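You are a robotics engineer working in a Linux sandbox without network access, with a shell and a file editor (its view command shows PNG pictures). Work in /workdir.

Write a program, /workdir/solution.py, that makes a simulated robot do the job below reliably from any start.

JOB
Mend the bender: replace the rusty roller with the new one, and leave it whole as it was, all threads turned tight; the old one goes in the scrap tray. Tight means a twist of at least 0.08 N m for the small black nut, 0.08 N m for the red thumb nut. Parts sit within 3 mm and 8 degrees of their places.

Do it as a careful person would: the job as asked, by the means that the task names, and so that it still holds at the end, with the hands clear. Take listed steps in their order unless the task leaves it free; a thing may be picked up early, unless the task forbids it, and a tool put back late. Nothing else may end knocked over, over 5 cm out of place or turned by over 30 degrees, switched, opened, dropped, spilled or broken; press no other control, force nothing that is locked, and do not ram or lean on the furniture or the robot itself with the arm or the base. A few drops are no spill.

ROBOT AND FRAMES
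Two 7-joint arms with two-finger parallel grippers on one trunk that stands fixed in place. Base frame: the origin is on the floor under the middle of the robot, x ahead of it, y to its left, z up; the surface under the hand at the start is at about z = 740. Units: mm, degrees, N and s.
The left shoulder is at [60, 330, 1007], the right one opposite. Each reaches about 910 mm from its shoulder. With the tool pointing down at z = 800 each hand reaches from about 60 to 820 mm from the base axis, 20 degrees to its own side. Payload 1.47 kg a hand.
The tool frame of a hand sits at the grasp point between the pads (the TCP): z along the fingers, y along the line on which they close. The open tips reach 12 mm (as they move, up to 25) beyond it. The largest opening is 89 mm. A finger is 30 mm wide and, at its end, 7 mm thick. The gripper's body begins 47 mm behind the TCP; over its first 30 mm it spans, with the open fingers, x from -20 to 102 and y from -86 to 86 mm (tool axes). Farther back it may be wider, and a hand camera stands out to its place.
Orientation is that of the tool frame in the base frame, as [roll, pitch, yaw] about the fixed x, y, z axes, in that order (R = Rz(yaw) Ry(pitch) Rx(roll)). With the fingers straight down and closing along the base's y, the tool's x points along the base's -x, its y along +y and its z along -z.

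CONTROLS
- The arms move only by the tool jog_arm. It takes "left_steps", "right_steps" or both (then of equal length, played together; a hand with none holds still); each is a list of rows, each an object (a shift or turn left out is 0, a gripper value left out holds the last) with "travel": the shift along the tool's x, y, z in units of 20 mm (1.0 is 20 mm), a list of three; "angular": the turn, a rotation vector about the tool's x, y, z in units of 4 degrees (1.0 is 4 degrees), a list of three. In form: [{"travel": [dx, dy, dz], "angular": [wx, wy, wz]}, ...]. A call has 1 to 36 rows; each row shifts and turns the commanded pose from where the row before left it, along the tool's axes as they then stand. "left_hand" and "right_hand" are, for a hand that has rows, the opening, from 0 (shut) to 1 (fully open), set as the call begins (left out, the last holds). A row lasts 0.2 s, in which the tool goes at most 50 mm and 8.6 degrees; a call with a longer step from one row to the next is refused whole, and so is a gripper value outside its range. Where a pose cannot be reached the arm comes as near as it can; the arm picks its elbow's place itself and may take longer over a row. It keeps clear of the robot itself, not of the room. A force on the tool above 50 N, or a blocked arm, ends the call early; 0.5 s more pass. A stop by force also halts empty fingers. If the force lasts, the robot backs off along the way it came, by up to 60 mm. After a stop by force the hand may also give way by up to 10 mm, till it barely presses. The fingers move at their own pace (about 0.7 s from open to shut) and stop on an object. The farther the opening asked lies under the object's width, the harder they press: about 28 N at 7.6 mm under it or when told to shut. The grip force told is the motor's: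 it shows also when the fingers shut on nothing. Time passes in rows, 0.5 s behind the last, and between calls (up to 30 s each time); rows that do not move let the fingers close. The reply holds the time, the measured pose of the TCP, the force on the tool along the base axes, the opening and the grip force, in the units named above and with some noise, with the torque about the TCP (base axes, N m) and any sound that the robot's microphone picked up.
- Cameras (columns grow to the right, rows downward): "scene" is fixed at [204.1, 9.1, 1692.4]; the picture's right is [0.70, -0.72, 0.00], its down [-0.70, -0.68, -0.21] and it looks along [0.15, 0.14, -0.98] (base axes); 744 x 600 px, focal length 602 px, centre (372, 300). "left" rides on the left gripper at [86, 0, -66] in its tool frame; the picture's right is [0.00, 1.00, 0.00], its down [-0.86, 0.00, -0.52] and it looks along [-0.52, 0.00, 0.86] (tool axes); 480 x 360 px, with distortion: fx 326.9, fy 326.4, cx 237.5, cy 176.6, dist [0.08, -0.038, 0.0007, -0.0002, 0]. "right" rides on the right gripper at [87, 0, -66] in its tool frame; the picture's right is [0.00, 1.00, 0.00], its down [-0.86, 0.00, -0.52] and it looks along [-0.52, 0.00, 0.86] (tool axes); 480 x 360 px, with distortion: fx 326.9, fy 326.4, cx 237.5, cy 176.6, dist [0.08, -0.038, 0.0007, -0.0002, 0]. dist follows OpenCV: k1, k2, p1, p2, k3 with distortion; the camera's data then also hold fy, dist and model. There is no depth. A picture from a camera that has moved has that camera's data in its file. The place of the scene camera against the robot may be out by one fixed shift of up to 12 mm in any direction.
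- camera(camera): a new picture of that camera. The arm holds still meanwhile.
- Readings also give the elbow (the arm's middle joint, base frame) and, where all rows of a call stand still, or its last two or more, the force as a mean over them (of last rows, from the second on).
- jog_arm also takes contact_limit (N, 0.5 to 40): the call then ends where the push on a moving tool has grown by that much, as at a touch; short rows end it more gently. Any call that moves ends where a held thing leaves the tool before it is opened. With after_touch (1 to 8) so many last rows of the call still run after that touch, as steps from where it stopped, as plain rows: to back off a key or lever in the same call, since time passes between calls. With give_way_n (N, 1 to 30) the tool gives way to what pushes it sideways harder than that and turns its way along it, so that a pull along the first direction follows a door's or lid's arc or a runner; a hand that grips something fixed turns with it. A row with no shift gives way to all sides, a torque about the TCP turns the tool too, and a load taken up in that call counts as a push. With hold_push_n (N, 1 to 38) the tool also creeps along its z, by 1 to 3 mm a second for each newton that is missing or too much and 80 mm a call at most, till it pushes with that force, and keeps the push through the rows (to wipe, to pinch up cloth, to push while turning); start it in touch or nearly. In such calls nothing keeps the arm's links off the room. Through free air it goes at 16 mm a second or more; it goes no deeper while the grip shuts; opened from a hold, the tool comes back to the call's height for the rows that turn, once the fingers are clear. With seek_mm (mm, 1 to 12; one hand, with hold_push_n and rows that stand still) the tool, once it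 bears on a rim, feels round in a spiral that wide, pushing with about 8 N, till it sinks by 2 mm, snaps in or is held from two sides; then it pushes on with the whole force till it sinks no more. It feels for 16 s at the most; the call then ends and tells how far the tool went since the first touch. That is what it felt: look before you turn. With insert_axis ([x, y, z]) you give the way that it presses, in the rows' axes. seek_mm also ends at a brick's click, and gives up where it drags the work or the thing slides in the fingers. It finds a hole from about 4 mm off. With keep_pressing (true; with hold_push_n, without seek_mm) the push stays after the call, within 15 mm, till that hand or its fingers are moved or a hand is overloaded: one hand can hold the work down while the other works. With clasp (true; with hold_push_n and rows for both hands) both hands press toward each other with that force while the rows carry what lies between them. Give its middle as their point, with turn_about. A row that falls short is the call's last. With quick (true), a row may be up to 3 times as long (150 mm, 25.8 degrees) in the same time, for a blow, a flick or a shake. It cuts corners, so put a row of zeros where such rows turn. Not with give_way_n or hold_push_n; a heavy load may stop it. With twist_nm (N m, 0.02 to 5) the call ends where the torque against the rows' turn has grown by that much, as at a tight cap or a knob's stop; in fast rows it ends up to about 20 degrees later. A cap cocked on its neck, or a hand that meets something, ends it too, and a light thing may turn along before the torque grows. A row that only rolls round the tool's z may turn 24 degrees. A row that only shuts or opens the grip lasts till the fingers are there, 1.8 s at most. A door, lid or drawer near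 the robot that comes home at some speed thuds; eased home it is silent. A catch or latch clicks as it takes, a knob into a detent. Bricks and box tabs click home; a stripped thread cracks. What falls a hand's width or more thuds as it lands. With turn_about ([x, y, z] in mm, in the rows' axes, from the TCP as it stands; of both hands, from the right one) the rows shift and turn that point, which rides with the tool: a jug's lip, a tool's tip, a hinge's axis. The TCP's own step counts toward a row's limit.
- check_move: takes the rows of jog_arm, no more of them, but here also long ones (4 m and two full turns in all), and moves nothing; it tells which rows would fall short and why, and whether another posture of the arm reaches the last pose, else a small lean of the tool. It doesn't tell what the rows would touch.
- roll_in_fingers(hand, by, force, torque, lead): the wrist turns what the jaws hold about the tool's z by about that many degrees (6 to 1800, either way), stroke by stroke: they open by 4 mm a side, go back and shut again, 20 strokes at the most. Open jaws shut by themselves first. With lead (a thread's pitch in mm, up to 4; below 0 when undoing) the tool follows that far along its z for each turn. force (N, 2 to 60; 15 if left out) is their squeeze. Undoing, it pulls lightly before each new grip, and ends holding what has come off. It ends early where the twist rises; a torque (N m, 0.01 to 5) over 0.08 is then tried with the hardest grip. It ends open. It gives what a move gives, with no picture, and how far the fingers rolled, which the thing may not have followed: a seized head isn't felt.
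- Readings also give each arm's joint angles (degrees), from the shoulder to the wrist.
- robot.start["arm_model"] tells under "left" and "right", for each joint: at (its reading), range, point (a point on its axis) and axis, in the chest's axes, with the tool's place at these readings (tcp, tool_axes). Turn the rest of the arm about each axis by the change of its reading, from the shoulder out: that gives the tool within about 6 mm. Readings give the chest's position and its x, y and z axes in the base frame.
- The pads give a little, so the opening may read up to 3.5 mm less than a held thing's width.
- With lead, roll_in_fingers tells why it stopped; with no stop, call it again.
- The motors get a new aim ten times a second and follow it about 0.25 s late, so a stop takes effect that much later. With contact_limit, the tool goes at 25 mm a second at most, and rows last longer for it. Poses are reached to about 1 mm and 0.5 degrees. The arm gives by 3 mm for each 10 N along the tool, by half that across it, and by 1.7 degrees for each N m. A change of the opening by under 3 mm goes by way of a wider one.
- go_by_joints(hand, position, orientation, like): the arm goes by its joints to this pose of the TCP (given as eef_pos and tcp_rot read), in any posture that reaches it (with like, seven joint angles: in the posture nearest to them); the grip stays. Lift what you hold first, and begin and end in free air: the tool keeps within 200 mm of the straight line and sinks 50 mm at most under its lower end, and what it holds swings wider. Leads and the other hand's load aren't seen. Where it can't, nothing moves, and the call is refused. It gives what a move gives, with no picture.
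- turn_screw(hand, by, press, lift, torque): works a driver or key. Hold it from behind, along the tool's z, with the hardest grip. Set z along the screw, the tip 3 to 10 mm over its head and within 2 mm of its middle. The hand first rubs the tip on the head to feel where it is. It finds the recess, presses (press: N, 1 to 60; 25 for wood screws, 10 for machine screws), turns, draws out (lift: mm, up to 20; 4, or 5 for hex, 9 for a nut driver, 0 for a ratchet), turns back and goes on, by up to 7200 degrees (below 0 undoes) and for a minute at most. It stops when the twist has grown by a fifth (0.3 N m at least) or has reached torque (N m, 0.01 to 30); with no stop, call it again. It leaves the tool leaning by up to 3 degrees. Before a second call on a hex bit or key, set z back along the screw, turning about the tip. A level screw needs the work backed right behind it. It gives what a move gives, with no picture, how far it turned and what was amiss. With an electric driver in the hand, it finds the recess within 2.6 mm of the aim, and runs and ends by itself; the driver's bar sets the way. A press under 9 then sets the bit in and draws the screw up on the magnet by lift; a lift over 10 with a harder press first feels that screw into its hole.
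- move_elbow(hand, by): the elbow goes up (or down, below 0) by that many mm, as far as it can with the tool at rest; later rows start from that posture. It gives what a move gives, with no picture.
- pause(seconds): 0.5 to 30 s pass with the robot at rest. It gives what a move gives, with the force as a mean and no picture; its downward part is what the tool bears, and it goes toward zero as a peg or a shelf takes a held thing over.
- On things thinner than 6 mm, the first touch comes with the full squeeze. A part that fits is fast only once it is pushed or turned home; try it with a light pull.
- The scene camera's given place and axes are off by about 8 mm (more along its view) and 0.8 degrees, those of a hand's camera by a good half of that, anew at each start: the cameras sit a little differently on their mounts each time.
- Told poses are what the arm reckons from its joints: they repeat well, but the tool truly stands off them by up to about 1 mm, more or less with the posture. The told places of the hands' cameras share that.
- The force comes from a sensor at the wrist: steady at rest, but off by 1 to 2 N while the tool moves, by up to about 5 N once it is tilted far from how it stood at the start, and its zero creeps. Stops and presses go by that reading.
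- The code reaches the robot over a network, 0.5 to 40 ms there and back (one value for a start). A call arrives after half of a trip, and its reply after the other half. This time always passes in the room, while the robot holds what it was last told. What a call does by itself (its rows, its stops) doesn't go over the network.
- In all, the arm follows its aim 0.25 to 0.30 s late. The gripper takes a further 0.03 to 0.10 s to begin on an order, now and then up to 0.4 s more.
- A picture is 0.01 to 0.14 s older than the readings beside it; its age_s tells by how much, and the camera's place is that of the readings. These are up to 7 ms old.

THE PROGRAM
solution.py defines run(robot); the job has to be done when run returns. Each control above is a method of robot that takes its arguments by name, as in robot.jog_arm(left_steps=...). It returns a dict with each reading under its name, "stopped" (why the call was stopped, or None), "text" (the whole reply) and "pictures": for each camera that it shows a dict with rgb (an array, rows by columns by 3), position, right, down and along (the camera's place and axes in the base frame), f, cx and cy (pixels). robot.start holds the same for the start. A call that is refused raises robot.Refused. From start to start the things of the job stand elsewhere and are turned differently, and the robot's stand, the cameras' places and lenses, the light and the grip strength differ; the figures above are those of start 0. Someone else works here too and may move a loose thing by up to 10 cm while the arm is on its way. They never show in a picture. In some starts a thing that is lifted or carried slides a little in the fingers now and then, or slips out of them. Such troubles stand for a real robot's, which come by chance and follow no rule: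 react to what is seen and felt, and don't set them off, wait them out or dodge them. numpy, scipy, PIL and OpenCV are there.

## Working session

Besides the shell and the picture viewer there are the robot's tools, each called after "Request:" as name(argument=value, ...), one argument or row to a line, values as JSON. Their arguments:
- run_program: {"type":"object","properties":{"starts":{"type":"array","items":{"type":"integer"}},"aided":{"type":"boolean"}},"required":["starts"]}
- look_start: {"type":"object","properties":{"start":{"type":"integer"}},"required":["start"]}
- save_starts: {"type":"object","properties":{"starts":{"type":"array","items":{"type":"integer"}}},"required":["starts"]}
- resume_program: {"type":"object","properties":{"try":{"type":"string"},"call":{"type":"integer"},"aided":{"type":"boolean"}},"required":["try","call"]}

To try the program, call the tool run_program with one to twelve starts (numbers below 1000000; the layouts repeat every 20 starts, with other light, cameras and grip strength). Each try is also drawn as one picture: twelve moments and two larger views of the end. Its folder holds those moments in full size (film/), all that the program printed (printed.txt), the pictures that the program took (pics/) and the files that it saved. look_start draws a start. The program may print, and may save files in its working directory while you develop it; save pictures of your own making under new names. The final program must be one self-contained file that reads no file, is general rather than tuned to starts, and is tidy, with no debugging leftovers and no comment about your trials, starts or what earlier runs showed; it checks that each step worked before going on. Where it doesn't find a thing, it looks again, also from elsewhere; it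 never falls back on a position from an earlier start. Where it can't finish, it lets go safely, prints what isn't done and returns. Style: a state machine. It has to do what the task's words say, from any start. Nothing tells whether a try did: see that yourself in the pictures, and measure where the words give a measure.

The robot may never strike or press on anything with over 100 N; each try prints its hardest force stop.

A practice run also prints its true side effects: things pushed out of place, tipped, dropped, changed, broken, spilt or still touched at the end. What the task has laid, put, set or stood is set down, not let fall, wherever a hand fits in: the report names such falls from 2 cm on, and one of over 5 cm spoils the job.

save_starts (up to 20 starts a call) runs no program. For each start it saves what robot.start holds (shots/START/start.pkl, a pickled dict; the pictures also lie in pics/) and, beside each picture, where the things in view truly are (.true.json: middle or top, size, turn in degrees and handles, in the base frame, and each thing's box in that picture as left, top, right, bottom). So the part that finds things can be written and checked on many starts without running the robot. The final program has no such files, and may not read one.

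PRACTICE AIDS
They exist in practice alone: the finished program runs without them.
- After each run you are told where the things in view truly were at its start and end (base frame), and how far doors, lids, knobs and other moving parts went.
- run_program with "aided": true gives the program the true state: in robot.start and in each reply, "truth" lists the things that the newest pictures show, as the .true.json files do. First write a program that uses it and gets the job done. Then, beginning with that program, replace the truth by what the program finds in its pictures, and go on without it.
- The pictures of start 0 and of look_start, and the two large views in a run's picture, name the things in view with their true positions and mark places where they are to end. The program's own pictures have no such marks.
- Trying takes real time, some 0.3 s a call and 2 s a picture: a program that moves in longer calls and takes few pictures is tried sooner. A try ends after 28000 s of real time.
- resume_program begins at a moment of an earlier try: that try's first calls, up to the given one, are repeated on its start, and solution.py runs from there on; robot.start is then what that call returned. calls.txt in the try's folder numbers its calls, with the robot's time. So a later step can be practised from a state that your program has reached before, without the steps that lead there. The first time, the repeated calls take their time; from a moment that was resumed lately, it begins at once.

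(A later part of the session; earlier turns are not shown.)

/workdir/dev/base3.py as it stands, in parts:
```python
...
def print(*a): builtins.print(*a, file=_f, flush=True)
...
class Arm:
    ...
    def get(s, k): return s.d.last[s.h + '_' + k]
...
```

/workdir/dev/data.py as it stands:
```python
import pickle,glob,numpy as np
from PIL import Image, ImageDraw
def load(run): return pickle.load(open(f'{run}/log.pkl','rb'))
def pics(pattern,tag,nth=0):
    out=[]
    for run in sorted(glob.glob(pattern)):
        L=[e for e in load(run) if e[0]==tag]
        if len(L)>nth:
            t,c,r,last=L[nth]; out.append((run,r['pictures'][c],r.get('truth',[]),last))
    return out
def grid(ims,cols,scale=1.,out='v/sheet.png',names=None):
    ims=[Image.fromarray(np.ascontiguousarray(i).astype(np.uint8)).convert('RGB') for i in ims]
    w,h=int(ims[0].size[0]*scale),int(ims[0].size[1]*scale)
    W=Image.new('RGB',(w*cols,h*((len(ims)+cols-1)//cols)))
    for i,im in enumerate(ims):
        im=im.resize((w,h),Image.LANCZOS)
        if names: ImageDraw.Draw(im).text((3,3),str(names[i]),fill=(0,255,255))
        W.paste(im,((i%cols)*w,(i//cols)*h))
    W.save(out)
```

```bash
cd /workdir && cat dev/e11.py; cat dev/e7.py | head -120; ls start0 start0/pics shots shots/* | head -60; cat all.txt | head -80
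```

```text
def run(robot):
    d = Dev(robot); L, R = d.L, d.R
    t0 = time.time(); print('wall', t0)
    try:
        p = L.cp.copy()
        L.elbow(300)
        L.mv([p[0] + 20, min(p[1], 330), p[2] + 90], lean=-15)
        L.mv([520, 280, 1450], lean=-80)
        L.elbow(300)
        R.mv([R.cp[0], R.cp[1], 1130])
        R.mv([400, -60, 1150], -180, 31, still=2)
        d.pic('right', 'survey1'); d.pic('scene', 'scene')
        R.mv([400, 130, 1120], -180, 31, still=2)
        d.pic('right', 'survey2')
        post = d.at('red thumb nut'); c = [post[0], post[1], 790]
        R.mv([post[0] - 30, post[1] - 40, 1050], -90, 0, grip=60)
        R.elbow(200)
        R.view(c, 230, -90, 0, 'b-90')
        R.view(c, 230, -170, 0, 'b-170')
        R.view(c, 230, -260, 0, 'b-260')
        R.view(c, 230, -90, 0, 'b-90')
        R.view(c, 230, 0, 0, 'b0')
        n = d.at('new roller')
        R.view([n[0], n[1], 760], 230, -30, 0, 'new')
        n = d.at('new roller'); yaw = (d.T['new roller']['yaw'] + 90) % 90 - 90
        R.mv([n[0], n[1], 870], yaw, grip=40, still=2); d.pic('right', 'new near')
        n = d.at('new roller'); yaw = (d.T['new roller']['yaw'] + 90) % 90 - 90
        R.mv([n[0], n[1], 840], yaw, still=2); d.pic('right', 'new nearer')
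        n = d.at('new roller'); yaw = (d.T['new roller']['yaw'] + 90) % 90 - 90
        R.mv([n[0], n[1], 840], yaw)
        R.mv([n[0], n[1], 792], step=12, contact_limit=6)
        R.grip(0); d.pic('right', 'held')
        R.mv([n[0], n[1], 805]); d.pic('right', 'lifted')
        R.mv([n[0], n[1], 900]); d.pic('right', 'up')
        for k in range(3):
            R.mv([post[0], post[1] - 150, 900], -90); d.pic('right', 'carry')
            R.mv([n[0], n[1], 900], yaw); d.pic('right', 'carry')
        R.mv([n[0], n[1], 805]); R.mv([n[0], n[1], 785], step=3, contact_limit=3); d.pic('right', 'down')
        R.grip(40); R.mv([n[0], n[1], 930]); d.pic('right', 'left')
        t = d.at('scrap tray'); a = math.degrees(math.atan2(t[1] + 330, t[0] - 60))
        R.mv([post[0] - 20, post[1], 950], a - 180, 31)
        R.view([t[0], t[1], 744], 260, a - 180, 31, 'tray')
        t = d.at('scrap tray')
        R.view([t[0], t[1], 744], 200, a - 180, 31, 'tray')
        d.pic('scene', 'scene')
    finally:
        d.save(); print('wall', time.time(), time.time() - t0)
def run(robot):
    d = Dev2(robot)
    h = 'right'
    D = down(0); Q = down(-90); R = down(-41)
    for mode, off in (('c', (0, 0)), ('c', (1, 0)), ('c', (0, 1)), ('c', (0, -1)), ('g', (1, 0)), ('g', (0, 1)), ('h', (1, 0)), ('h', (0, 1)), ('c', (0, 0))):
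        d.mv([403, 70, 830], Q, grip=26)
        d.mv([403, 70, 811.5], Q, step=6)
        d.grip(h, 0)
        x0, y0 = d.pose(h)[0][:2]
        d.mv([403, 70, 878], Q, step=8)
        x, y = x0 + off[0], y0 + off[1]
        d.mv([x, y, 885], Q)
        d.mv([x, y, 862], Q, step=6)
        if mode == 'c':
            d.mv([x, y, 809], Q, step=3, contact_limit=20, tag=str(off))
        elif mode == 'g':
            d.mv([x, y, 812], Q, step=2, give_way_n=1, tag='give' + str(off))
        elif mode == 'h':
            d.call('jog_arm', right_steps=[{}] * 25, hold_push_n=15); d.brief('hold'); d.tail(); d.sync()
        d.call('pause', seconds=0.5); d.brief('pause')
        d.tr('new')
        d.grip(h, 26)
        print()
    d.mv([403, 70, 880], Q)
shots:
0
1
10
11
12
13
14
15
16
17
18
19
2
3
4
5
6
7
8
9

shots/0:
pics
start.pkl

shots/1:
pics
start.pkl

shots/10:
pics
start.pkl

shots/11:
pics
start.pkl

shots/12:
pics
start.pkl

shots/13:
pics
start.pkl

shots/14:
pics
start.pkl

shots/15:
pics
start.pkl

shots/16:
pics
start.pkl

shots/17:
pics
===== 0 [403.1, 227.1, 1043.4] [180.0, 0.0, 179.9] [446.1, -122.8, 1028.1] [180.0, -0.1, 180.0] [0.1, -0.0, 1006.9] [ 204.1    9.1 1692.4] [ 0.1491  0.1445 -0.9782]
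    ('new roller', (392.0, -86.0, 758.0)) [39.0, 39.0, 36.0] -131.0 0 [740.0, 776.0]
    ('brass guide roller', (426.0, 103.0, 767.0)) [31.0, 31.0, 14.0] -90.0 0 [760.0, 774.0]
    ('brass guide roller', (426.0, 37.0, 767.0)) [31.0, 31.0, 14.0] -90.0 0 [760.0, 774.0]
    ('crank', (403.0, 35.0, 805.0)) [96.0, 26.0, 41.0] -90.0 3 [783.0, 828.0]
    ('white spacer', (403.0, 70.0, 802.0)) [21.0, 21.0, 10.0] -90.0 2 [796.0, 807.0]
    ('small black nut', (426.0, 103.0, 779.0)) [15.0, 15.0, 9.0] -90.0 0 [775.0, 784.0]
    ('small black nut', (426.0, 37.0, 779.0)) [15.0, 15.0, 9.0] -90.0 0 [775.0, 784.0]
    ('red thumb nut', (403.0, 70.0, 813.0)) [27.0, 27.0, 13.0] -90.0 0 [807.0, 820.0]
    ('rusty roller', (403.0, 70.0, 778.0)) [39.0, 39.0, 36.0] -90.0 0 [760.0, 796.0]
    ('scrap', (349.0, 266.0, 744.0)) [104.0, 104.0] -125.0 None None
    ('scrap tray', (349.0, 266.0, 754.0)) [110.0, 110.0, 28.0] -125.0 0 [740.0, 768.0]
    ('pick carton', (403.0, -240.0, 749.0)) [50.0, 38.0, 18.0] -82.0 0 [740.0, 758.0]
    ('knob carton', (483.0, -250.0, 752.0)) [56.0, 36.0, 24.0] -96.0 0 [740.0, 764.0]
    ('pickup carton', (568.0, -240.0, 753.0)) [82.0, 46.0, 26.0] -86.0 0 [740.0, 766.0]
    ('wax tin', (323.0, -250.0, 749.0)) [47.0, 47.0, 19.0] -90.0 0 [740.0, 759.0]
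    ('bender leaflet', (700.0, 191.0, 873.0)) [420.0, 193.0, 265.0] -84.0 0 [740.0, 1005.0]
===== 1 [503.0, 335.7, 1016.8] [-179.9, 0.0, 180.0] [382.9, -83.6, 1103.2] [180.0, 0.1, 180.0] [0.0, 0.1, 1006.9] [   7.7 -289.5 1489.9] [ 0.4258  0.531  -0.7326]
    ('new roller', (438.0, 119.0, 758.0)) [39.0, 39.0, 36.0] 168.0 0 [740.0, 776.0]
    ('brass guide roller', (376.0, 53.0, 767.0)) [31.0, 31.0, 14.0] -90.0 0 [760.0, 774.0]
    ('brass guide roller', (376.0, -13.0, 767.0)) [31.0, 31.0, 14.0] -90.0 0 [760.0, 774.0]
    ('crank', (353.0, -15.0, 805.0)) [96.0, 26.0, 41.0] -90.0 3 [783.0, 828.0]
    ('white spacer', (353.0, 20.0, 802.0)) [21.0, 21.0, 10.0] -90.0 2 [796.0, 807.0]
    ('small black nut', (376.0, 53.0, 779.0)) [15.0, 15.0, 9.0] -90.0 0 [775.0, 784.0]
    ('small black nut', (376.0, -13.0, 779.0)) [15.0, 15.0, 9.0] -90.0 0 [775.0, 784.0]
    ('red thumb nut', (353.0, 20.0, 813.0)) [27.0, 27.0, 13.0] -90.0 0 [807.0, 820.0]
    ('rusty roller', (353.0, 20.0, 778.0)) [39.0, 39.0, 36.0] -90.0 0 [760.0, 796.0]
    ('scrap', (307.0, 247.0, 744.0)) [104.0, 104.0] -60.0 None None
    ('bender leaflet', (592.0, 130.0, 873.0)) [420.0, 193.0, 265.0] -91.0 0 [740.0, 1005.0]
    ('scrap tray', (307.0, 247.0, 754.0)) [110.0, 110.0, 28.0] -60.0 0 [740.0, 768.0]
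    ('pick carton', (353.0, -290.0, 749.0)) [50.0, 38.0, 18.0] -82.0 0 [740.0, 758.0]
    ('knob carton', (433.0, -300.0, 752.0)) [56.0, 36.0, 24.0] -96.0 0 [740.0, 764.0]
    ('pickup carton', (518.0, -290.0, 753.0)) [82.0, 46.0, 26.0] -86.0 0 [740.0, 766.0]
===== 2 [405.4, 223.8, 1034.9] [180.0, 0.1, 179.9] [383.6, -77.8, 1068.7] [-180.0, 0.1, -180.0] [0.1, -0.0, 1007.0] [ 167.8 -599.1 1165. ] [ 0.2385  0.9129 -0.3312]
    ('new roller', (536.0, -17.0, 758.0)) [39.0, 39.0, 36.0] 98.0 0 [740.0, 776.0]
    ('brass guide roller', (426.0, 103.0, 767.0)) [31.0, 31.0, 14.0] -90.0 0 [760.0, 774.0]
    ('brass guide roller', (426.0, 37.0, 767.0)) [31.0, 31.0, 14.0] -90.0 0 [760.0, 774.0]
    ('crank', (403.0, 35.0, 805.0)) [96.0, 26.0, 41.0] -90.0 3 [783.0, 828.0]
    ('white spacer', (403.0, 70.0, 802.0)) [21.0, 21.0, 10.0] -90.0 2 [796.0, 807.0]
    ('small black nut', (426.0, 103.0, 779.0)) [15.0, 15.0, 9.0] -90.0 0 [775.0, 784.0]
    ('small black nut', (426.0, 37.0, 779.0)) [15.0, 15.0, 9.0] -90.0 0 [775.0, 784.0]
    ('red thumb nut', (403.0, 70.0, 813.0)) [27.0, 27.0, 13.0] -90.0 0 [807.0, 820.0]
    ('rusty roller', (403.0, 70.0, 778.0)) [39.0, 39.0, 36.0] -90.0 0 [760.0, 796.0]
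    ('scrap', (329.0, 254.0, 744.0)) [104.0, 104.0] -68.0 None None
    ('scrap tray', (329.0, 254.0, 754.0)) [110.0, 110.0, 28.0] -68.0 0 [740.0, 768.0]
    ('pick carton', (403.0, -240.0, 749.0)) [50.0, 38.0, 18.0] -82.0 0 [740.0, 758.0]
    ('wax tin', (323.0, -250.0, 749.0)) [47.0, 47.0, 19.0] -90.0 0 [740.0, 759.0]
    ('bender leaflet', (703.0, 129.0, 873.0)) [420.0, 193.0, 265.0] -94.0 0 [740.0, 1005.0]
    ('knob carton', (483.0, -250.0, 752.0)) [56.0, 36.0, 24.0] -96.0 0 [740.0, 764.0]
    ('pickup carton', (568.0, -240.0, 753.0)) [82.0, 46.0, 26.0] -86.0 0 [740.0, 766.0]
===== 3 [409.0, 411.8, 1112.9] [179.8, 0.2, 179.9] [461.2, -40.3, 1113.6] [179.9, 0.0, 180.0] [0.0, 0.0, 1007.0] [ 111.5  154.3 1737.7] [ 0.2142 -0.0411 -0.9759]
    ('new roller', (255.0, -102.0, 758.0)) [39.0, 39.0, 36.0] 53.0 0 [740.0, 776.0]
    ('brass guide roller', (376.0, 153.0, 767.0)) [31.0, 31.0, 14.0] -90.0 0 [760.0, 774.0]
    ('brass guide roller', (376.0, 87.0, 767.0)) [31.0, 31.0, 14.0] -90.0 0 [760.0, 774.0]
    ('crank', (353.0, 85.0, 805.0)) [96.0, 26.0, 41.0] -90.0 3 [783.0, 828.0]
    ('small black nut', (376.0, 153.0, 779.0)) [15.0, 15.0, 9.0] -90.0 0 [775.0, 784.0]
    ('small black nut', (376.0, 87.0, 779.0)) [15.0, 15.0, 9.0] -90.0 0 [775.0, 784.0]
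    ('red thumb nut', (353.0, 120.0, 813.0)) [27.0, 27.0, 13.0] -90.0 0 [807.0, 820.0]
    ('rusty roller', (353.0, 120.0, 778.0)) [39.0, 39.0, 36.0] -90.0 0 [760.0, 796.0]
    ('scrap', (353.0, 367.0, 744.0)) [104.0, 104.0] -73.0 None None
    ('scrap tray', (353.0, 367.0, 754.0)) [110.0, 110.0, 28.0] -73.0 0 [740.0, 768.0]
    ('pickup carton', (518.0, -190.0, 753.0)) [82.0, 46.0, 26.0] -86.0 0 [740.0, 766.0]
    ('knob carton', (433.0, -200.0, 752.0)) [56.0, 36.0, 24.0] -96.0 0 [740.0, 764.0]
    ('pick carton', (353.0, -190.0, 749.0)) [50.0, 38.0, 18.0] -82.0 0 [740.0, 758.0]
    ('bender leaflet', (656.0, 227.0, 873.0)) [420.0, 193.0, 265.0] -92.0 0 [740.0, 1005.0]
    ('wax tin', (273.0, -200.0, 749.0)) [47.0, 47.0, 19.0] -90.0 0 [740.0, 759.0]
===== 4 [497.5, 360.7, 1054.5] [-180.0, -0.1, 179.9] [388.0, -55.7, 1095.3] [-180.0, 0.1, 179.9] [-0.3, -0.1, 1007.1] [ 194.5 -495.  1302.9] [ 0.2824  0.8057 -0.5207]
    ('new roller', (409.0, -29.0, 758.0)) [39.0, 39.0, 36.0] 178.0 0 [740.0, 776.0]
    ('brass guide roller', (426.0, 153.0, 767.0)) [31.0, 31.0, 14.0] -90.0 0 [760.0, 774.0]
    ('brass guide roller', (426.0, 87.0, 767.0)) [31.0, 31.0, 14.0] -90.0 0 [760.0, 774.0]
    ('crank', (403.0, 85.0, 805.0)) [96.0, 26.0, 41.0] -90.0 3 [783.0, 828.0]
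    ('white spacer', (403.0, 120.0, 802.0)) [21.0, 21.0, 10.0] -90.0 2 [796.0, 807.0]
    ('small black nut', (426.0, 153.0, 779.0)) [15.0, 15.0, 9.0] -90.0 0 [775.0, 784.0]
    ('small black nut', (426.0, 87.0, 779.0)) [15.0, 15.0, 9.0] -90.0 0 [775.0, 784.0]
    ('red thumb nut', (403.0, 120.0, 813.0)) [27.0, 27.0, 13.0] -90.0 0 [807.0, 820.0]
    ('rusty roller', (403.0, 120.0, 778.0)) [39.0, 39.0, 36.0] -90.0 0 [760.0, 796.0]
    ('scrap', (458.0, 304.0, 744.0)) [104.0, 104.0] -108.0 None None
    ('scrap tray', (458.0, 304.0, 754.0)) [110.0, 110.0, 28.0] -108.0 0 [740.0, 768.0]
    ('bender leaflet', (709.0, 162.0, 873.0)) [420.0, 193.0, 265.0] -76.0 0 [740.0, 1005.0]
    ('pick carton', (403.0, -190.0, 749.0)) [50.0, 38.0, 18.0] -82.0 0 [740.0, 758.0]
```

View /workdir/start0/pics/000_scene.png

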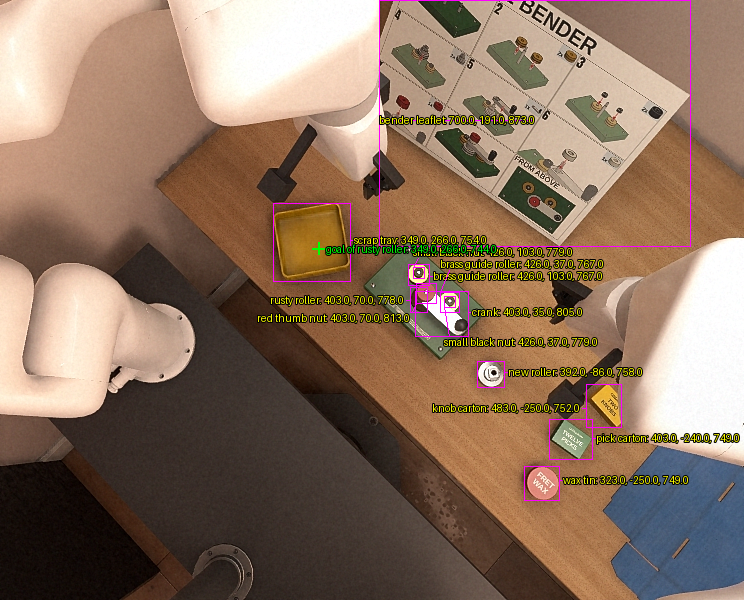

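```bash
cd /workdir && cat > dev/lay.py <<'E'
import json,glob,pickle,numpy as np
for s in range(20):
    T={}
    for f in glob.glob(f'shots/{s}/pics/*.true.json'):
        j=json.load(open(f))
        L=j if isinstance(j,list) else j.get('things',j)
        for t in L: T[t['name']]=t
    st=pickle.load(open(f'shots/{s}/start.pkl','rb'))
    def c(n): return (np.round(T[n]['centre'][:2]).astype(int).tolist(), T[n].get('yaw')) if n in T else None
    print(s,'post',c('red thumb nut'),'new',c('new roller'),'tray',c('scrap tray'),'leaf',c('bender leaflet'),'L',st['left_eef_pos'],st['left_elbow'],'R',st['right_eef_pos'])
E
python3 dev/lay.py; cat dev/e6.py; echo ------; cat dev/e8.py; echo -----; cat dev/e9.py; ls runs/010_start0 runs/014_start0
```

```text
0 post ([403, 70], -90.0) new ([392, -86], -131.0) tray ([349, 266], -125.0) leaf ([700, 191], -84.0) L [403.1, 227.1, 1043.4] [19.9, 416.9, 1288.9] R [446.1, -122.8, 1028.1]
1 post ([353, 20], -90.0) new ([438, 119], 168.0) tray ([307, 247], -60.0) leaf ([592, 130], -91.0) L [503.0, 335.7, 1016.8] [171.1, 96.9, 1154.9] R [382.9, -83.6, 1103.2]
2 post ([403, 70], -90.0) new ([536, -17], 98.0) tray ([329, 254], -68.0) leaf ([703, 129], -94.0) L [405.4, 223.8, 1034.9] [23.0, 415.1, 1290.1] R [383.6, -77.8, 1068.7]
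3 post ([353, 120], -90.0) new ([255, -102], 53.0) tray ([353, 367], -73.0) leaf ([656, 227], -92.0) L [409.0, 411.8, 1112.9] [31.9, 226.8, 1285.0] R [461.2, -40.3, 1113.6]
4 post ([403, 120], -90.0) new ([409, -29], 178.0) tray ([458, 304], -108.0) leaf ([709, 162], -76.0) L [497.5, 360.7, 1054.5] [194.1, 109.9, 1156.1] R [388.0, -55.7, 1095.3]
5 post ([353, 20], -90.0) new ([322, -108], 178.0) tray ([403, 243], -111.0) leaf ([638, 4], -104.0) L [388.3, 251.7, 1067.6] [-22.0, 365.0, 1291.1] R [427.4, -177.2, 1027.0]
6 post ([353, 120], -90.0) new ([335, -51], -62.0) tray ([376, 305], -109.0) leaf ([660, 194], -92.0) L [360.6, 289.2, 1086.8] [-18.0, 468.2, 1259.0] R [390.5, -30.9, 1057.8]
7 post ([353, 20], -90.0) new ([310, 130], -6.0) tray ([304, 251], -124.0) leaf ([581, 146], -92.0) L [444.7, 328.2, 1051.6] [30.0, 225.2, 1284.1] R [448.7, -111.9, 1052.4]
8 post ([353, 20], -90.0) new ([251, 5], 173.0) tray ([380, 206], -101.0) leaf ([654, 20], -87.0) L [385.7, 255.3, 1066.4] [-27.0, 362.0, 1290.1] R [445.3, -126.9, 1054.3]
9 post ([353, 20], -90.0) new ([333, -187], 58.0) tray ([307, 208], -121.0) leaf ([621, 116], -91.0) L [420.8, 190.4, 1062.7] [33.0, 369.0, 1300.9] R [364.9, -142.7, 1102.5]
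10 post ([453, 20], -90.0) new ([553, 51], -75.0) tray ([456, 249], -109.0) leaf ([719, 161], -98.0) L [387.4, 253.0, 1056.0] [-25.1, 362.1, 1289.9] R [378.5, -100.1, 1106.6]
11 post ([353, 20], -90.0) new ([483, 112], 29.0) tray ([360, 246], -82.0) leaf ([668, 95], -101.0) L [475.1, 304.5, 1015.8] [54.0, 358.9, 1303.0] R [386.6, -64.6, 1052.0]
12 post ([353, 20], -90.0) new ([293, -115], -124.0) tray ([386, 224], -114.0) leaf ([658, 130], -92.0) L [426.1, 180.0, 1073.4] [36.1, 352.9, 1303.0] R [443.1, -134.3, 1029.8]
13 post ([403, 70], -90.0) new ([298, 164], 148.0) tray ([436, 294], -118.0) leaf ([727, 140], -81.0) L [446.6, 440.1, 1076.5] [51.7, 278.2, 1300.1] R [456.0, -79.6, 1009.9]
14 post ([353, 20], -90.0) new ([462, 109], 123.0) tray ([372, 269], -61.0) leaf ([651, 166], -100.0) L [453.0, 280.5, 1036.5] [32.2, 351.1, 1303.1] R [388.1, -51.9, 1108.6]
15 post ([553, 20], -90.0) new ([717, -107], -160.0) tray ([614, 260], -87.0) leaf None L [396.1, 239.4, 1103.1] [-8.9, 362.1, 1295.0] R [368.9, -131.2, 1088.8]
16 post ([353, 70], -90.0) new ([288, -41], 117.0) tray ([364, 298], -99.0) leaf ([676, 216], -100.0) L [408.3, 310.0, 1036.2] [-6.9, 411.0, 1286.0] R [389.9, -35.9, 1050.8]
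17 post ([553, 20], -90.0) new ([585, -165], 118.0) tray ([494, 241], -120.0) leaf None L [346.2, 183.5, 1109.1] [-30.8, 368.9, 1288.0] R [416.0, -202.2, 1074.9]
18 post ([353, 20], -90.0) new ([501, -9], -2.0) tray ([397, 221], -87.0) leaf ([640, 91], -89.0) L [405.8, 222.8, 1046.1] [2.9, 364.9, 1297.1] R [448.5, -111.7, 1028.0]
19 post ([353, 20], -90.0) new ([434, -142], -20.0) tray ([307, 205], -108.0) leaf ([638, 96], -100.0) L [429.6, 171.4, 1034.9] [46.1, 357.9, 1302.9] R [419.4, -194.9, 1016.5]
def run(robot):
    d = Dev2(robot)
    h = 'right'
    D = down(0); Q = down(-90); R = down(-41)
    d.mv([392, -86, 880], R, grip=30)
    d.mv([392, -86, 810], R)
    d.mv([392, -86, 792], R, step=6)
    d.grip(h, 0)
    d.mv([392, -86, 880], R, still=3)
    d.tr('new')
    print(d.last['text'])
    for off in ((0, 0), (0.8, 0), (0, 0.8), (1.5, 0), (0, 1.5), (0, 2.2), (0, 3)):
        x, y = 403 + off[0], 70 + off[1]
        d.mv([x, y, 885], Q)
        d.mv([x, y, 875], Q)
        d.mv([x, y, 808], Q, step=4, contact_limit=5, tag=str(off))
        d.call('pause', seconds=0.5); d.brief('pause')
        if off[1] >= 1.5:
            d.call('jog_arm', right_steps=[{}] * 3, hold_push_n=10, seek_mm=4); d.brief('seek'); d.tail(); d.sync()
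            d.tr('new')
            x, y = d.cp[:2]
        d.mv([x, y, 885], Q, step=8)
    x, y = 403, 70
    d.mv([x, y, 885], Q)
    d.mv([x, y, 875], Q)
    d.mv([x, y, 808], Q, step=4, contact_limit=5)
    d.grip(h, 30)
    d.tr('new')
    d.mv([x, y, 880], Q)
------
def run(robot):
    d = Dev2(robot)
    h = 'right'
    D = down(0); Q = down(-90); R = down(-41)
    d.mv([310, 11, 880], Q, grip=40)
    d.mv([310, 11, 790], Q)
    d.mv([310, 11, 765.5], Q, step=6)
    d.grip(h, 0)
    d.mv([310, 11, 860], Q, still=3)
    d.tr('crank')
    print(d.last['right_mean force'])
    for off in ((0, 0, 0), (0.7, 0, 0), (-0.7, 0, 0), (0, 0.7, 0), (0, -0.7, 0), (0, 0, 3), (1.3, 0, 0), (0, 1.3, 0), (0, -1.3, 0), (0, 0, 0)):
        Rr = down(-90 + off[2])
        p = np.array([403 + off[0], 70 + off[1], 0]) + Rr @ [-15, 0, 0]
        d.mv(p + [0, 0, 860], Rr)
        d.mv(p + [0, 0, 826], Rr, step=6)
        d.mv(p + [0, 0, 810], Rr, step=1.5, contact_limit=6, tag=str(off))
        if d.pose(h)[0][2] > 815:
            try:
                d.mv([*d.cp[:2], 811.5], Rr, step=1, give_way_n=1, contact_limit=12, tag='give')
            except robot.Refused as e:
                print('refused', e)
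        d.tr('crank', 'new')
        if off != (0, 0, 0) or d.last['time_s'] < 570:
            d.mv([*d.cp[:2], 835], Rr, step=4)
    d.grip(h, 40)
    d.tr('crank', 'new')
    d.mv([403, 55, 870], Q)
    d.mv([501, 19, 870], Q, grip=35)
    d.mv([501, 19, 790], Q)
    d.mv([501, 19, 766.5], Q, step=6)
    d.grip(h, 0)
    d.mv([501, 19, 860], Q)
    d.tr('spacer')
    for off in ((0, 0), (1, 0), (0, 1), (0, -1), (0, 0)):
        p = np.array([403 + off[0], 70 + off[1], 0])
        d.mv(p + [0, 0, 860], Q)
        d.mv(p + [0, 0, 848], Q, step=6)
        d.mv(p + [0, 0, 821], Q, step=2, contact_limit=6, tag=str(off))
        if d.pose(h)[0][2] > 826:
            d.mv([*d.cp[:2], 823], Q, step=1, give_way_n=1, contact_limit=12, tag='give')
        d.tr('crank', 'spacer')
    d.grip(h, 35)
    d.tr('crank', 'spacer')
    d.mv([403, 70, 870], Q)
    d.mv([501, -30, 870], Q, grip=40)
    d.mv([501, -30, 790], Q)
    d.mv([501, -30, 767], Q, step=6)
    d.grip(h, 0)
    d.mv([501, -30, 860], Q)
    d.tr('red')
    for off in ((0, 0), (0.6, 0), (0, 0.6), (0, -0.6), (1.2, 0), (0, 1.2), (0, 0)):
        p = np.array([403 + off[0], 70 + off[1], 0])
        d.mv(p + [0, 0, 860], Q)
        d.mv(p + [0, 0, 850], Q, step=4)
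        d.mv(p + [0, 0, 830], Q, step=1, contact_limit=4, tag=str(off))
        d.tr('red')
-----
def run(robot):
    d = Dev2(robot)
    h = 'right'
    D = down(0); Q = down(-90)
    d.mv([403, 69.2, 850], Q)
    d.mv([403, 69.2, 835], Q, step=0.7, give_way_n=1, contact_limit=8, tag='give')
    d.tr('red')
    d.call('jog_arm', right_steps=[{}] * 5, hold_push_n=5); d.brief('hold'); d.sync()
    d.tr('red')
    for i in range(4):
        d.call('jog_arm', right_steps=[{'angular': [0, 0, 3]}] * 4, hold_push_n=4); d.brief('turn'); d.sync()
        d.tr('red')
    d.mv(d.cp + [0, 0, 5], step=0.5, contact_limit=4, tag='pull')
    d.tr('red')
runs/010_start0:
calls.txt
film
film.png
log.pkl
pics
printed.txt
solution.py

runs/014_start0:
calls.txt
film
film.png
log.pkl
out.txt
pics
printed.txt
solution.py
```

```bash
cd /workdir && cut -c1-330 runs/009_start0/printed.txt | head -70; echo; cut -c1-330 runs/010_start0/printed.txt | head -40; cat dev/e10.py; cat runs/014_start0/printed.txt | cut -c1-400 | head -30
```

```text
mv  [403.  70. 830.] t 410.3 [403.3, 70.4, 830.7] [179.7, 0.2, 90.3] F [-0.2, -0.4, -0.1] M [0.07, -0.03, 0.01] op 25.5 0.0 
mv  [403.   70.  811.5] t 411.7 [403.3, 70.2, 811.6] [-179.9, -0.1, 89.8] F [-0.4, 0.0, 0.2] M [0.0, -0.05, 0.0] op 25.5 0.0 
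grip 0 t 412.7 [403.1, 70.2, 811.6] [-179.8, -0.2, 89.8] F [-0.8, -0.2, 0.2] M [0.04, 0.01, 0.01] op 14.1 27.9 J [24.6, 25.2, 26.4, 114.1, -15.3, 44.1, -29.9] stop None []
mv  [403.  70. 878.] t 415.1 [403.1, 70.2, 878.3] [-179.9, -0.1, 89.8] F [-0.3, -0.3, -1.9] M [0.05, -0.05, 0.0] op 14.1 27.8 
mv  [403.1  70.2 885. ] t 415.9 [403.0, 69.9, 884.9] [-179.8, -0.1, 90.3] F [-0.2, -0.5, -1.7] M [0.07, -0.03, -0.01] op 14.1 27.7 
mv  [403.1  70.2 862. ] t 417.2 [402.8, 70.5, 862.0] [-179.8, -0.1, 90.3] F [0.0, -0.1, -1.7] M [0.02, -0.01, 0.01] op 14.1 27.3 
mv (0, 0) [403.1  70.2 809. ] t 421.4 [403.0, 70.4, 811.9] [-179.8, -0.1, 90.3] F [-0.9, -0.9, 2.1] M [0.01, -0.03, 0.01] op 14.1 27.7 
pause t 422.4 [403.0, 70.4, 811.9] [-179.8, -0.1, 90.3] F [-0.5, -0.6, 2.5] M [0.01, -0.02, 0.01] op 14.1 27.7 
pic right new dt 0.6
[('new roller', [403.0, 70.0, 778.0], -180.0, 0, [760.0, 796.0])]
grip 26 t 424.3 [402.9, 70.4, 811.8] [-179.8, -0.1, 90.3] F [-0.2, 0.0, 0.1] M [0.01, -0.03, 0.0] op 25.5 0.1 J [24.6, 25.2, 26.4, 114.1, -15.5, 44.1, -30.3] stop None []

mv  [403.  70. 830.] t 425.1 [402.5, 69.8, 827.7] [179.8, 0.2, 89.8] F [-0.2, -0.1, -0.1] M [0.01, -0.03, 0.0] op 25.5 0.0 
mv  [403.   70.  811.5] t 426.2 [403.1, 70.2, 810.2] [179.9, 0.3, 89.9] F [-0.1, 0.2, -0.1] M [-0.02, -0.02, 0.0] op 25.5 0.1 
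grip 0 t 427.2 [403.1, 70.9, 811.4] [179.9, 0.2, 89.9] F [-1.2, 0.6, 2.1] M [0.04, 0.0, 0.01] op 14.1 28.1 J [25.0, 25.3, 26.2, 113.9, -15.9, 44.3, -29.4] stop None []
mv  [403.  70. 878.] t 429.6 [403.0, 69.8, 877.6] [179.9, 0.2, 89.9] F [-0.2, -0.1, -1.9] M [0.02, -0.04, 0.0] op 14.1 27.6 
mv  [404.1  70.9 885. ] t 430.4 [404.6, 71.1, 884.4] [179.8, 0.1, 89.9] F [-0.5, 0.0, -1.9] M [0.0, -0.08, 0.0] op 14.1 28.2 
mv  [404.1  70.9 862. ] t 431.8 [404.1, 70.8, 861.7] [179.9, 0.1, 89.9] F [-0.1, -0.1, -1.7] M [0.02, -0.01, 0.0] op 14.1 28.0 
mv (1, 0) [404.1  70.9 809. ] t 435.9 [403.2, 70.8, 811.5] [180.0, 0.2, 90.0] F [-5.6, -2.6, 3.5] M [0.0, 0.03, 0.0] op 14.1 27.9 
pause t 436.9 [403.2, 70.8, 811.5] [180.0, 0.1, 90.0] F [-5.5, -2.5, 3.4] M [-0.02, 0.05, 0.0] op 14.1 28.1 
pic right new dt 0.6
[('new roller', [403.0, 70.0, 778.0], -180.0, 1, [760.0, 797.0])]
grip 26 t 439.2 [403.2, 70.7, 811.6] [179.9, 0.1, 89.9] F [-0.2, 0.2, 0.0] M [-0.03, -0.04, 0.0] op 25.5 0.0 J [25.0, 25.2, 26.2, 114.0, -15.9, 44.2, -29.4] stop None []

mv  [403.  70. 830.] t 440.0 [403.8, 69.8, 827.8] [179.9, -0.5, 89.9] F [-0.1, 0.0, 0.0] M [-0.01, -0.01, 0.0] op 25.5 0.0 
mv  [403.   70.  811.5] t 441.2 [403.8, 69.9, 810.9] [179.9, 0.1, 89.8] F [-0.1, 0.0, 0.2] M [-0.01, -0.02, 0.0] op 25.5 0.0 
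grip 0 t 442.4 [403.1, 70.1, 810.8] [-180.0, 0.1, 89.9] F [-2.5, -0.1, 0.2] M [-0.01, 0.05, 0.0] op 14.1 27.2 J [24.8, 25.3, 26.2, 114.0, -15.8, 44.3, -29.6] stop None []
mv  [403.  70. 878.] t 444.7 [403.6, 69.6, 877.5] [179.9, 0.1, 89.8] F [-0.4, -0.2, -1.9] M [0.02, -0.05, 0.0] op 14.1 28.4 
mv  [403.1  71.1 885. ] t 445.5 [403.6, 71.6, 884.2] [179.9, 0.1, 89.9] F [-0.3, 0.1, -1.6] M [-0.02, -0.05, 0.0] op 14.1 28.2 
mv  [403.1  71.1 862. ] t 446.9 [403.9, 71.0, 861.6] [179.9, 0.2, 89.9] F [-0.2, 0.1, -1.5] M [-0.02, -0.04, 0.01] op 14.1 28.1 
mv (0, 1) [403.1  71.1 809. ] t 448.8 [403.1, 70.6, 854.9] [180.0, 0.3, 89.9] F [-1.9, -1.4, -2.4] M [-0.08, 0.07, 0.0] op 14.1 28.1 stopped in row 7 (right hand): the force on the tool changed by as much as was asked; the commanded pose now l
pause t 449.8 [403.1, 70.6, 855.0] [180.0, 0.3, 89.9] F [-2.1, -1.6, -2.4] M [-0.12, 0.09, 0.0] op 14.1 28.0 
pic right new dt 0.6
[('new roller', [403.0, 71.0, 822.0], 180.0, 1, [804.0, 841.0])]
grip 26 t 450.8 [403.9, 71.3, 856.3] [180.0, -0.4, 89.9] F [-0.2, 0.1, 0.2] M [-0.02, -0.03, 0.0] op 25.5 0.1 J [23.3, 20.5, 28.1, 112.5, -12.2, 49.6, -32.1] stop None []

mv  [403.  70. 830.] t 451.6 [403.3, 70.8, 831.3] [180.0, -0.4, 89.9] F [-0.1, 0.5, -0.1] M [-0.05, -0.01, 0.0] op 25.5 0.0 
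mv  [403.   70.  811.5] t 453.0 [403.4, 70.1, 812.0] [-179.9, -0.4, 89.9] F [-0.4, 0.0, 0.1] M [-0.01, -0.07, 0.0] op 25.5 0.1 
grip 0 t 453.9 [403.0, 70.2, 812.9] [179.9, 0.0, 90.0] F [-2.6, -1.0, 0.5] M [0.0, 0.0, -0.02] op 14.1 27.7 J [24.8, 25.0, 26.2, 114.1, -15.7, 44.2, -29.8] stop None []
mv  [403.  70. 878.] t 456.3 [403.5, 70.2, 879.5] [179.8, 0.0, 90.0] F [-0.2, -0.1, -1.8] M [0.01, -0.03, 0.0] op 14.1 27.8 
mv  [403.   69.2 885. ] t 457.1 [403.8, 69.0, 885.8] [179.8, 0.0, 90.0] F [-0.1, 0.0, -1.7] M [0.0, -0.02, 0.0] op 14.1 27.5 
mv  [403.   69.2 862. ] t 458.5 [403.7, 69.4, 862.6] [179.8, 0.0, 90.0] F [-0.1, 0.1, -1.5] M [-0.02, -0.01, 0.01] op 14.1 28.6 
mv (0, -1) [403.   69.2 809. ] t 462.6 [403.1, 70.0, 812.6] [179.9, 0.0, 90.0] F [-4.2, 0.1, 6.2] M [-0.04, 0.11, -0.01] op 14.1 27.6 
pause t 463.7 [403.1, 70.0, 812.6] [179.9, 0.0, 90.0] F [-4.3, 0.0, 6.1] M [-0.03, 0.09, -0.01] op 14.1 27.9 
pic right new dt 0.6
[('new roller', [403.0, 70.0, 778.0], 180.0, 0, [760.0, 796.0])]
grip 26 t 465.5 [403.1, 70.0, 812.6] [179.9, 0.0, 90.0] F [-0.3, 0.1, 0.3] M [-0.01, -0.05, 0.0] op 25.5 0.0 J [24.8, 24.9, 26.2, 114.3, -15.7, 44.1, -29.8] stop None []

mv  [403.  70. 830.] t 466.5 [403.5, 69.7, 826.5] [179.8, 0.0, 90.0] F [-0.1, 0.5, 0.4] M [-0.07, -0.02, 0.0] op 25.5 0.0 
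mv  [403.   70.  811.5] t 467.6 [402.8, 69.6, 810.7] [-179.4, -0.1, 90.0] F [-0.3, 0.0, 0.0] M [-0.02, -0.04, 0.0] op 25.5 0.0 
grip 0 t 468.6 [403.0, 69.7, 811.2] [-179.6, -0.1, 90.0] F [0.0, -0.3, 1.2] M [0.03, -0.1, -0.01] op 14.1 27.8 J [24.6, 25.3, 26.4, 114.0, -15.2, 44.3, -30.2] stop None []
mv  [403.  70. 878.] t 471.0 [403.0, 69.1, 877.7] [-179.8, 0.3, 90.0] F [0.0, -0.1, -1.8] M [0.0, 0.01, 0.0] op 14.1 27.9 
mv  [404.   69.7 885. ] t 471.8 [404.0, 70.1, 884.7] [-179.9, 0.3, 90.0] F [-0.3, -0.2, -1.6] M [0.03, -0.05, -0.01] op 14.1 27.8 
mv  [404.   69.7 862. ] t 473.1 [403.8, 69.8, 861.9] [179.9, 0.0, 90.0] F [-0.2, 0.0, -1.9] M [-0.01, -0.04, 0.0] op 14.1 28.2 
mv give(1, 0) [404.   69.7 812. ] t 478.7 [402.9, 69.8, 811.5] [-179.7, 0.0, 90.1] F [0.0, 0.3, -1.2] M [0.02, -0.04, 0.01] op 14.1 27.7 
pause t 479.8 [402.9, 69.8, 811.7] [-179.7, 0.0, 90.1] F [0.0, 0.1, -1.6] M [0.02, -0.03, 0.0] op 14.1 28.2 
pic right new dt 0.6
[('new roller', [403.0, 70.0, 779.0], -180.0, 1, [760.0, 797.0])]
grip 26 t 480.8 [402.4, 69.3, 812.0] [-179.7, 0.0, 90.1] F [-0.2, 0.0, 0.1] M [0.0, -0.03, 0.0] op 25.5 0.0 J [24.5, 25.0, 26.4, 114.2, -15.3, 44.3, -30.2] stop None []

mv  [403.  70. 830.] t 481.5 [402.5, 69.1, 830.3] [-180.0, -0.2, 90.1] F [0.0, -0.2, -0.2] M [0.03, 0.0, 0.0] op 25.5 0.0 
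mv  [403.   70.  811.5] t 482.9 [403.1, 69.8, 811.6] [-179.9, -0.2, 90.1] F [-0.1, 0.1, 0.3] M [-0.03, -0.02, 0.0] op 25.5 0.0 
grip 0 t 484.1 [402.8, 69.9, 811.7] [-180.0, -0.2, 90.1] F [-0.2, 0.0, 0.2] M [0.02, -0.05, 0.0] op 14.1 28.4 J [24.6, 25.0, 26.4, 114.4, -15.5, 43.9, -30.0] stop None []
mv  [403.  70. 878.] t 486.5 [403.1, 69.9, 878.5] [-179.9, -0.2, 90.1] F [-0.2, 0.2, -1.8] M [-0.03, -0.03, 0.0] op 14.1 27.6 
mv  [402.8  70.9 885. ] t 487.2 [402.6, 71.1, 885.3] [-179.9, -0.2, 90.1] F [-0.1, 0.2, -1.7] M [-0.03, -0.02, 0.0] op 14.1 28.0 
mv  [402.8  70.9 862. ] t 488.6 [402.9, 70.8, 862.1] [-179.9, -0.2, 90.1] F [0.0, 0.1, -1.9] M [-0.02, 0.0, 0.0] op 14.1 27.9 
mv give(0, 1) [402.8  70.9 812. ] t 494.4 [402.5, 70.4, 812.1] [179.8, 0.3, 90.1] F [0.5, 0.8, -1.6] M [0.01, -0.08, 0.0] op 14.1 27.3 
pause t 495.4 [402.4, 70.4, 812.3] [179.7, 0.3, 90.1] F [0.0, 0.2, -1.7] M [0.03, -0.05, 0.0] op 14.1 27.4 
pic right new dt 0.5
[('new roller', [403.0, 70.0, 779.0], -180.0, 1, [760.0, 797.0])]

mv  [310.  11. 880.] t 545.4 [310.7, 11.1, 880.0] [-180.0, 0.0, 89.9] F [-0.4, 0.2, 0.3] M [-0.03, -0.07, -0.01] op 39.6 0.0 
mv  [310.  11. 790.] t 546.5 [309.7, 11.9, 790.5] [-179.8, 0.2, 90.0] F [-0.4, -0.1, 0.0] M [0.02, -0.07, 0.0] op 39.6 0.0 
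mv  [310.   11.  765.5] t 548.1 [309.8, 11.6, 765.9] [-179.9, 0.1, 89.9] F [-0.2, -0.2, 0.0] M [0.03, -0.05, 0.01] op 39.6 0.1 
grip 0 t 549.1 [309.8, 11.6, 766.0] [-179.9, 0.1, 89.9] F [-0.4, 0.0, 0.4] M [-0.02, -0.05, 0.0] op 25.9 28.1 J [23.9, 15.6, 28.5, 138.2, -15.2, 29.1, -25.0] stop None []
mv  [310.  11. 860.] t 550.9 [309.9, 11.0, 860.8] [-179.9, 0.1, 90.0] F [-0.2, 0.1, -0.6] M [0.01, -0.04, 0.0] op 25.9 28.0 
pic right crank dt 0.7
[('crank', [310.0, -10.0, 855.0], -90.0, 0, [835.0, 876.0])]
[-0.46, 0.04, -0.45]
mv  [403.  55. 860.] t 552.1 [403.0, 54.8, 859.8] [-179.8, 0.1, 89.9] F [-0.1, 0.3, -0.5] M [-0.02, -0.03, 0.0] op 25.9 28.0 
mv  [403.  55. 826.] t 553.9 [402.9, 55.5, 826.2] [-179.8, 0.1, 90.0] F [-0.2, 0.2, -0.6] M [0.0, -0.03, 0.01] op 25.9 28.5 
mv (0, 0, 0) [403.  55. 810.] t 556.7 [403.2, 56.3, 811.8] [-179.9, -0.1, 90.0] F [-0.7, 2.4, 2.9] M [0.07, -0.02, 0.0] op 25.9 28.0 
pic right crank new dt 0.6
[('new roller', [403.0, 70.0, 778.0], -180.0, 0, [760.0, 796.0]), ('crank', [403.0, 35.0, 806.0], -90.0, 0, [786.0, 827.0])]
mv  [403.  55. 835.] t 558.7 [403.6, 55.6, 835.1] [-179.9, 0.0, 89.9] F [-0.3, 0.1, -0.6] M [0.01, -0.05, -0.01] op 25.9 27.8 
mv  [403.7  55.  860. ] t 559.5 [403.2, 54.5, 859.7] [-180.0, 0.0, 90.0] F [0.1, -0.1, -0.2] M [0.04, 0.0, -0.01] op 25.9 27.7 
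mv  [403.7  55.  826. ] t 561.2 [403.8, 55.3, 825.5] [-180.0, 0.0, 90.0] F [-0.3, 0.2, -0.7] M [0.0, -0.05, 0.0] op 25.9 27.9 
mv (0.7, 0, 0) [403.7  55.  810. ] t 563.1 [404.1, 55.8, 821.8] [-180.0, 0.0, 90.0] F [-0.1, -0.2, 0.4] M [0.04, -0.03, 0.0] op 25.9 28.1 stopped in row 7 (right hand): the force on the tool changed by as much as was asked; the commanded pose now l
mv give [403.7  55.  811.5] t 565.9 [403.3, 56.3, 811.9] [-180.0, -0.1, 90.0] F [-0.8, 0.3, 0.8] M [0.01, -0.02, 0.0] op 25.9 28.0 
pic right crank new dt 0.5
[('new roller', [403.0, 70.0, 778.0], -180.0, 0, [760.0, 796.0]), ('crank', [403.0, 35.0, 806.0], -90.0, 0, [786.0, 827.0])]
mv  [403.3  56.3 835. ] t 567.7 [403.3, 56.4, 835.2] [-180.0, -0.1, 90.0] F [-0.3, 0.0, -0.7] M [0.02, -0.06, 0.0] op 25.9 28.2 
mv  [402.3  55.  860. ] t 568.5 [401.7, 55.2, 860.0] [-180.0, 0.0, 90.0] F [-0.2, 0.0, -0.7] M [0.02, -0.04, -0.01] op 25.9 28.0 
mv  [402.3  55.  826. ] t 570.2 [402.5, 55.2, 825.6] [-180.0, 0.0, 90.0] F [-0.3, 0.1, -0.6] M [0.01, -0.05, 0.0] op 25.9 27.4 
mv (-0.7, 0, 0) [402.3  55.  810. ] t 573.0 [402.2, 56.2, 811.7] [-180.0, -0.2, 90.0] F [-0.2, 2.5, 2.7] M [0.06, 0.0, 0.0] op 25.9 27.5 
pic right crank new dt 0.5
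[('new roller', [403.0, 70.0, 778.0], -180.0, 0, [760.0, 796.0]), ('crank', [403.0, 35.0, 806.0], -90.0, 0, [785.0, 827.0])]
mv  [402.3  55.  835. ] t 575.0 [402.2, 55.4, 835.7] [-180.0, -0.1, 90.0] F [-0.4, 0.1, -0.5] M [0.0, -0.07, -0.01] op 25.9 27.8 
mv  [403.   55.7 860. ] t 575.8 [402.2, 55.7, 859.4] [-180.0, 0.0, 90.0] F [-0.4, -0.5, -0.2] M [0.1, -0.07, 0.0] op 25.9 28.3 
mv  [403.   55.7 826. ] t 577.6 [402.3, 56.4, 826.2] [-180.0, 0.0, 90.0] F [-0.2, 0.2, -0.6] M [-0.01, -0.05, 0.0] op 25.9 27.7 
mv (0, 0.7, 0) [403.   55.7 810. ] t 580.4 [402.9, 56.3, 811.9] [-180.0, -0.1, 90.0] F [-1.3, -1.0, 3.3] M [-0.01, 0.02, 0.02] op 25.9 28.4 
pic right crank new dt 0.5
[('new roller', [403.0, 70.0, 778.0], -180.0, 0, [760.0, 796.0]), ('crank', [403.0, 35.0, 806.0], -90.0, 0, [786.0, 827.0])]
mv  [403.   55.7 835. ] t 582.4 [403.3, 55.5, 835.8] [-180.0, -0.1, 90.0] F [-0.2, -0.1, -0.7] M [0.04, -0.05, 0.0] op 25.9 27.8 
mv  [403.   54.3 860. ] t 583.1 [402.8, 54.5, 860.1] [-180.0, 0.0, 90.0] F [-0.2, 0.2, -0.3] M [-0.01, -0.05, 0.0] op 25.9 27.9 
mv  [403.   54.3 826. ] t 584.9 [402.5, 54.8, 825.3] [-180.0, 0.0, 90.0] F [-0.3, 0.1, -0.7] M [0.01, -0.05, 0.0] op 25.9 27.9 
mv (0, -0.7, 0) [403.   54.3 810. ] t 586.8 [403.1, 55.6, 821.7] [-180.0, -0.1, 90.0] F [-0.7, 1.1, 0.0] M [0.04, -0.07, -0.01] op 25.9 28.0 stopped in row 7 (right hand): the force on the tool changed by as much as was asked; the commanded pose now l
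mv give [402.9  54.4 811.5] t 589.6 [402.9, 56.4, 812.5] [-179.9, -0.1, 90.0] F [-1.4, 2.6, 0.4] M [0.04, -0.03, 0.02] op 25.9 28.0 
pic right crank new dt 0.7
[('new roller', [403.0, 70.0, 778.0], -180.0, 0, [760.0, 796.0]), ('crank', [403.0, 35.0, 807.0], -90.0, 0, [786.0, 828.0])]
mv  [402.9  56.4 835. ] t 591.4 [403.6, 55.4, 834.2] [-180.0, -0.1, 90.0] F [-0.3, 0.0, -0.8] M [0.02, -0.06, 0.0] op 25.9 28.2 
def run(robot):
    d = Dev2(robot)
    h = 'right'
    D = down(0); Q = down(-90)
    for i in range(3):
        d.call('roll_in_fingers', hand=h, by=1800, lead=1.0, torque=0.12)
        d.show(h, 'roll %.0f' % d.dt); d.tail()
        d.tr('red', 'crank', 'spacer', 'new')
        if d.last['stopped']:
            break
    d.sync()
    d.mv(d.cp, down(-60), turn=20)
    d.grip(h, 0)
    for i in range(30):
        d.call('jog_arm', right_steps=[{'angular': [0, 0, 0.5]}, {}, {}, {}])
        d.brief('twist'); 
        if 'sound' in d.last['text'] or 'crack' in d.last['text']: d.tail()
        if i % 3 == 0: d.tr('red', 'crank')
```

```bash
cd /workdir && cat > dev/s1.py <<'E'
import sys; sys.path.insert(0,'dev')
from data import *
L=[e for e in load('runs/014_start1') if e[1]=='right']
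print([e[0] for e in L])
sel=[0,1,2,3,4,6,7,8,9,10,11,len(L)-1]
grid([L[i][2]['pictures']['right']['rgb'] for i in sel],4,names=[L[i][0] for i in sel])
E
python3 dev/s1.py
```

```text
['survey1', 'survey2', 'b-90', 'b-170', 'b-260', 'b-90', 'b0', 'new', 'new near', 'new nearer', 'held', 'lifted', 'up', 'carry', 'carry', 'carry', 'carry', 'carry', 'carry', 'down', 'left', 'tray', 'tray']
```

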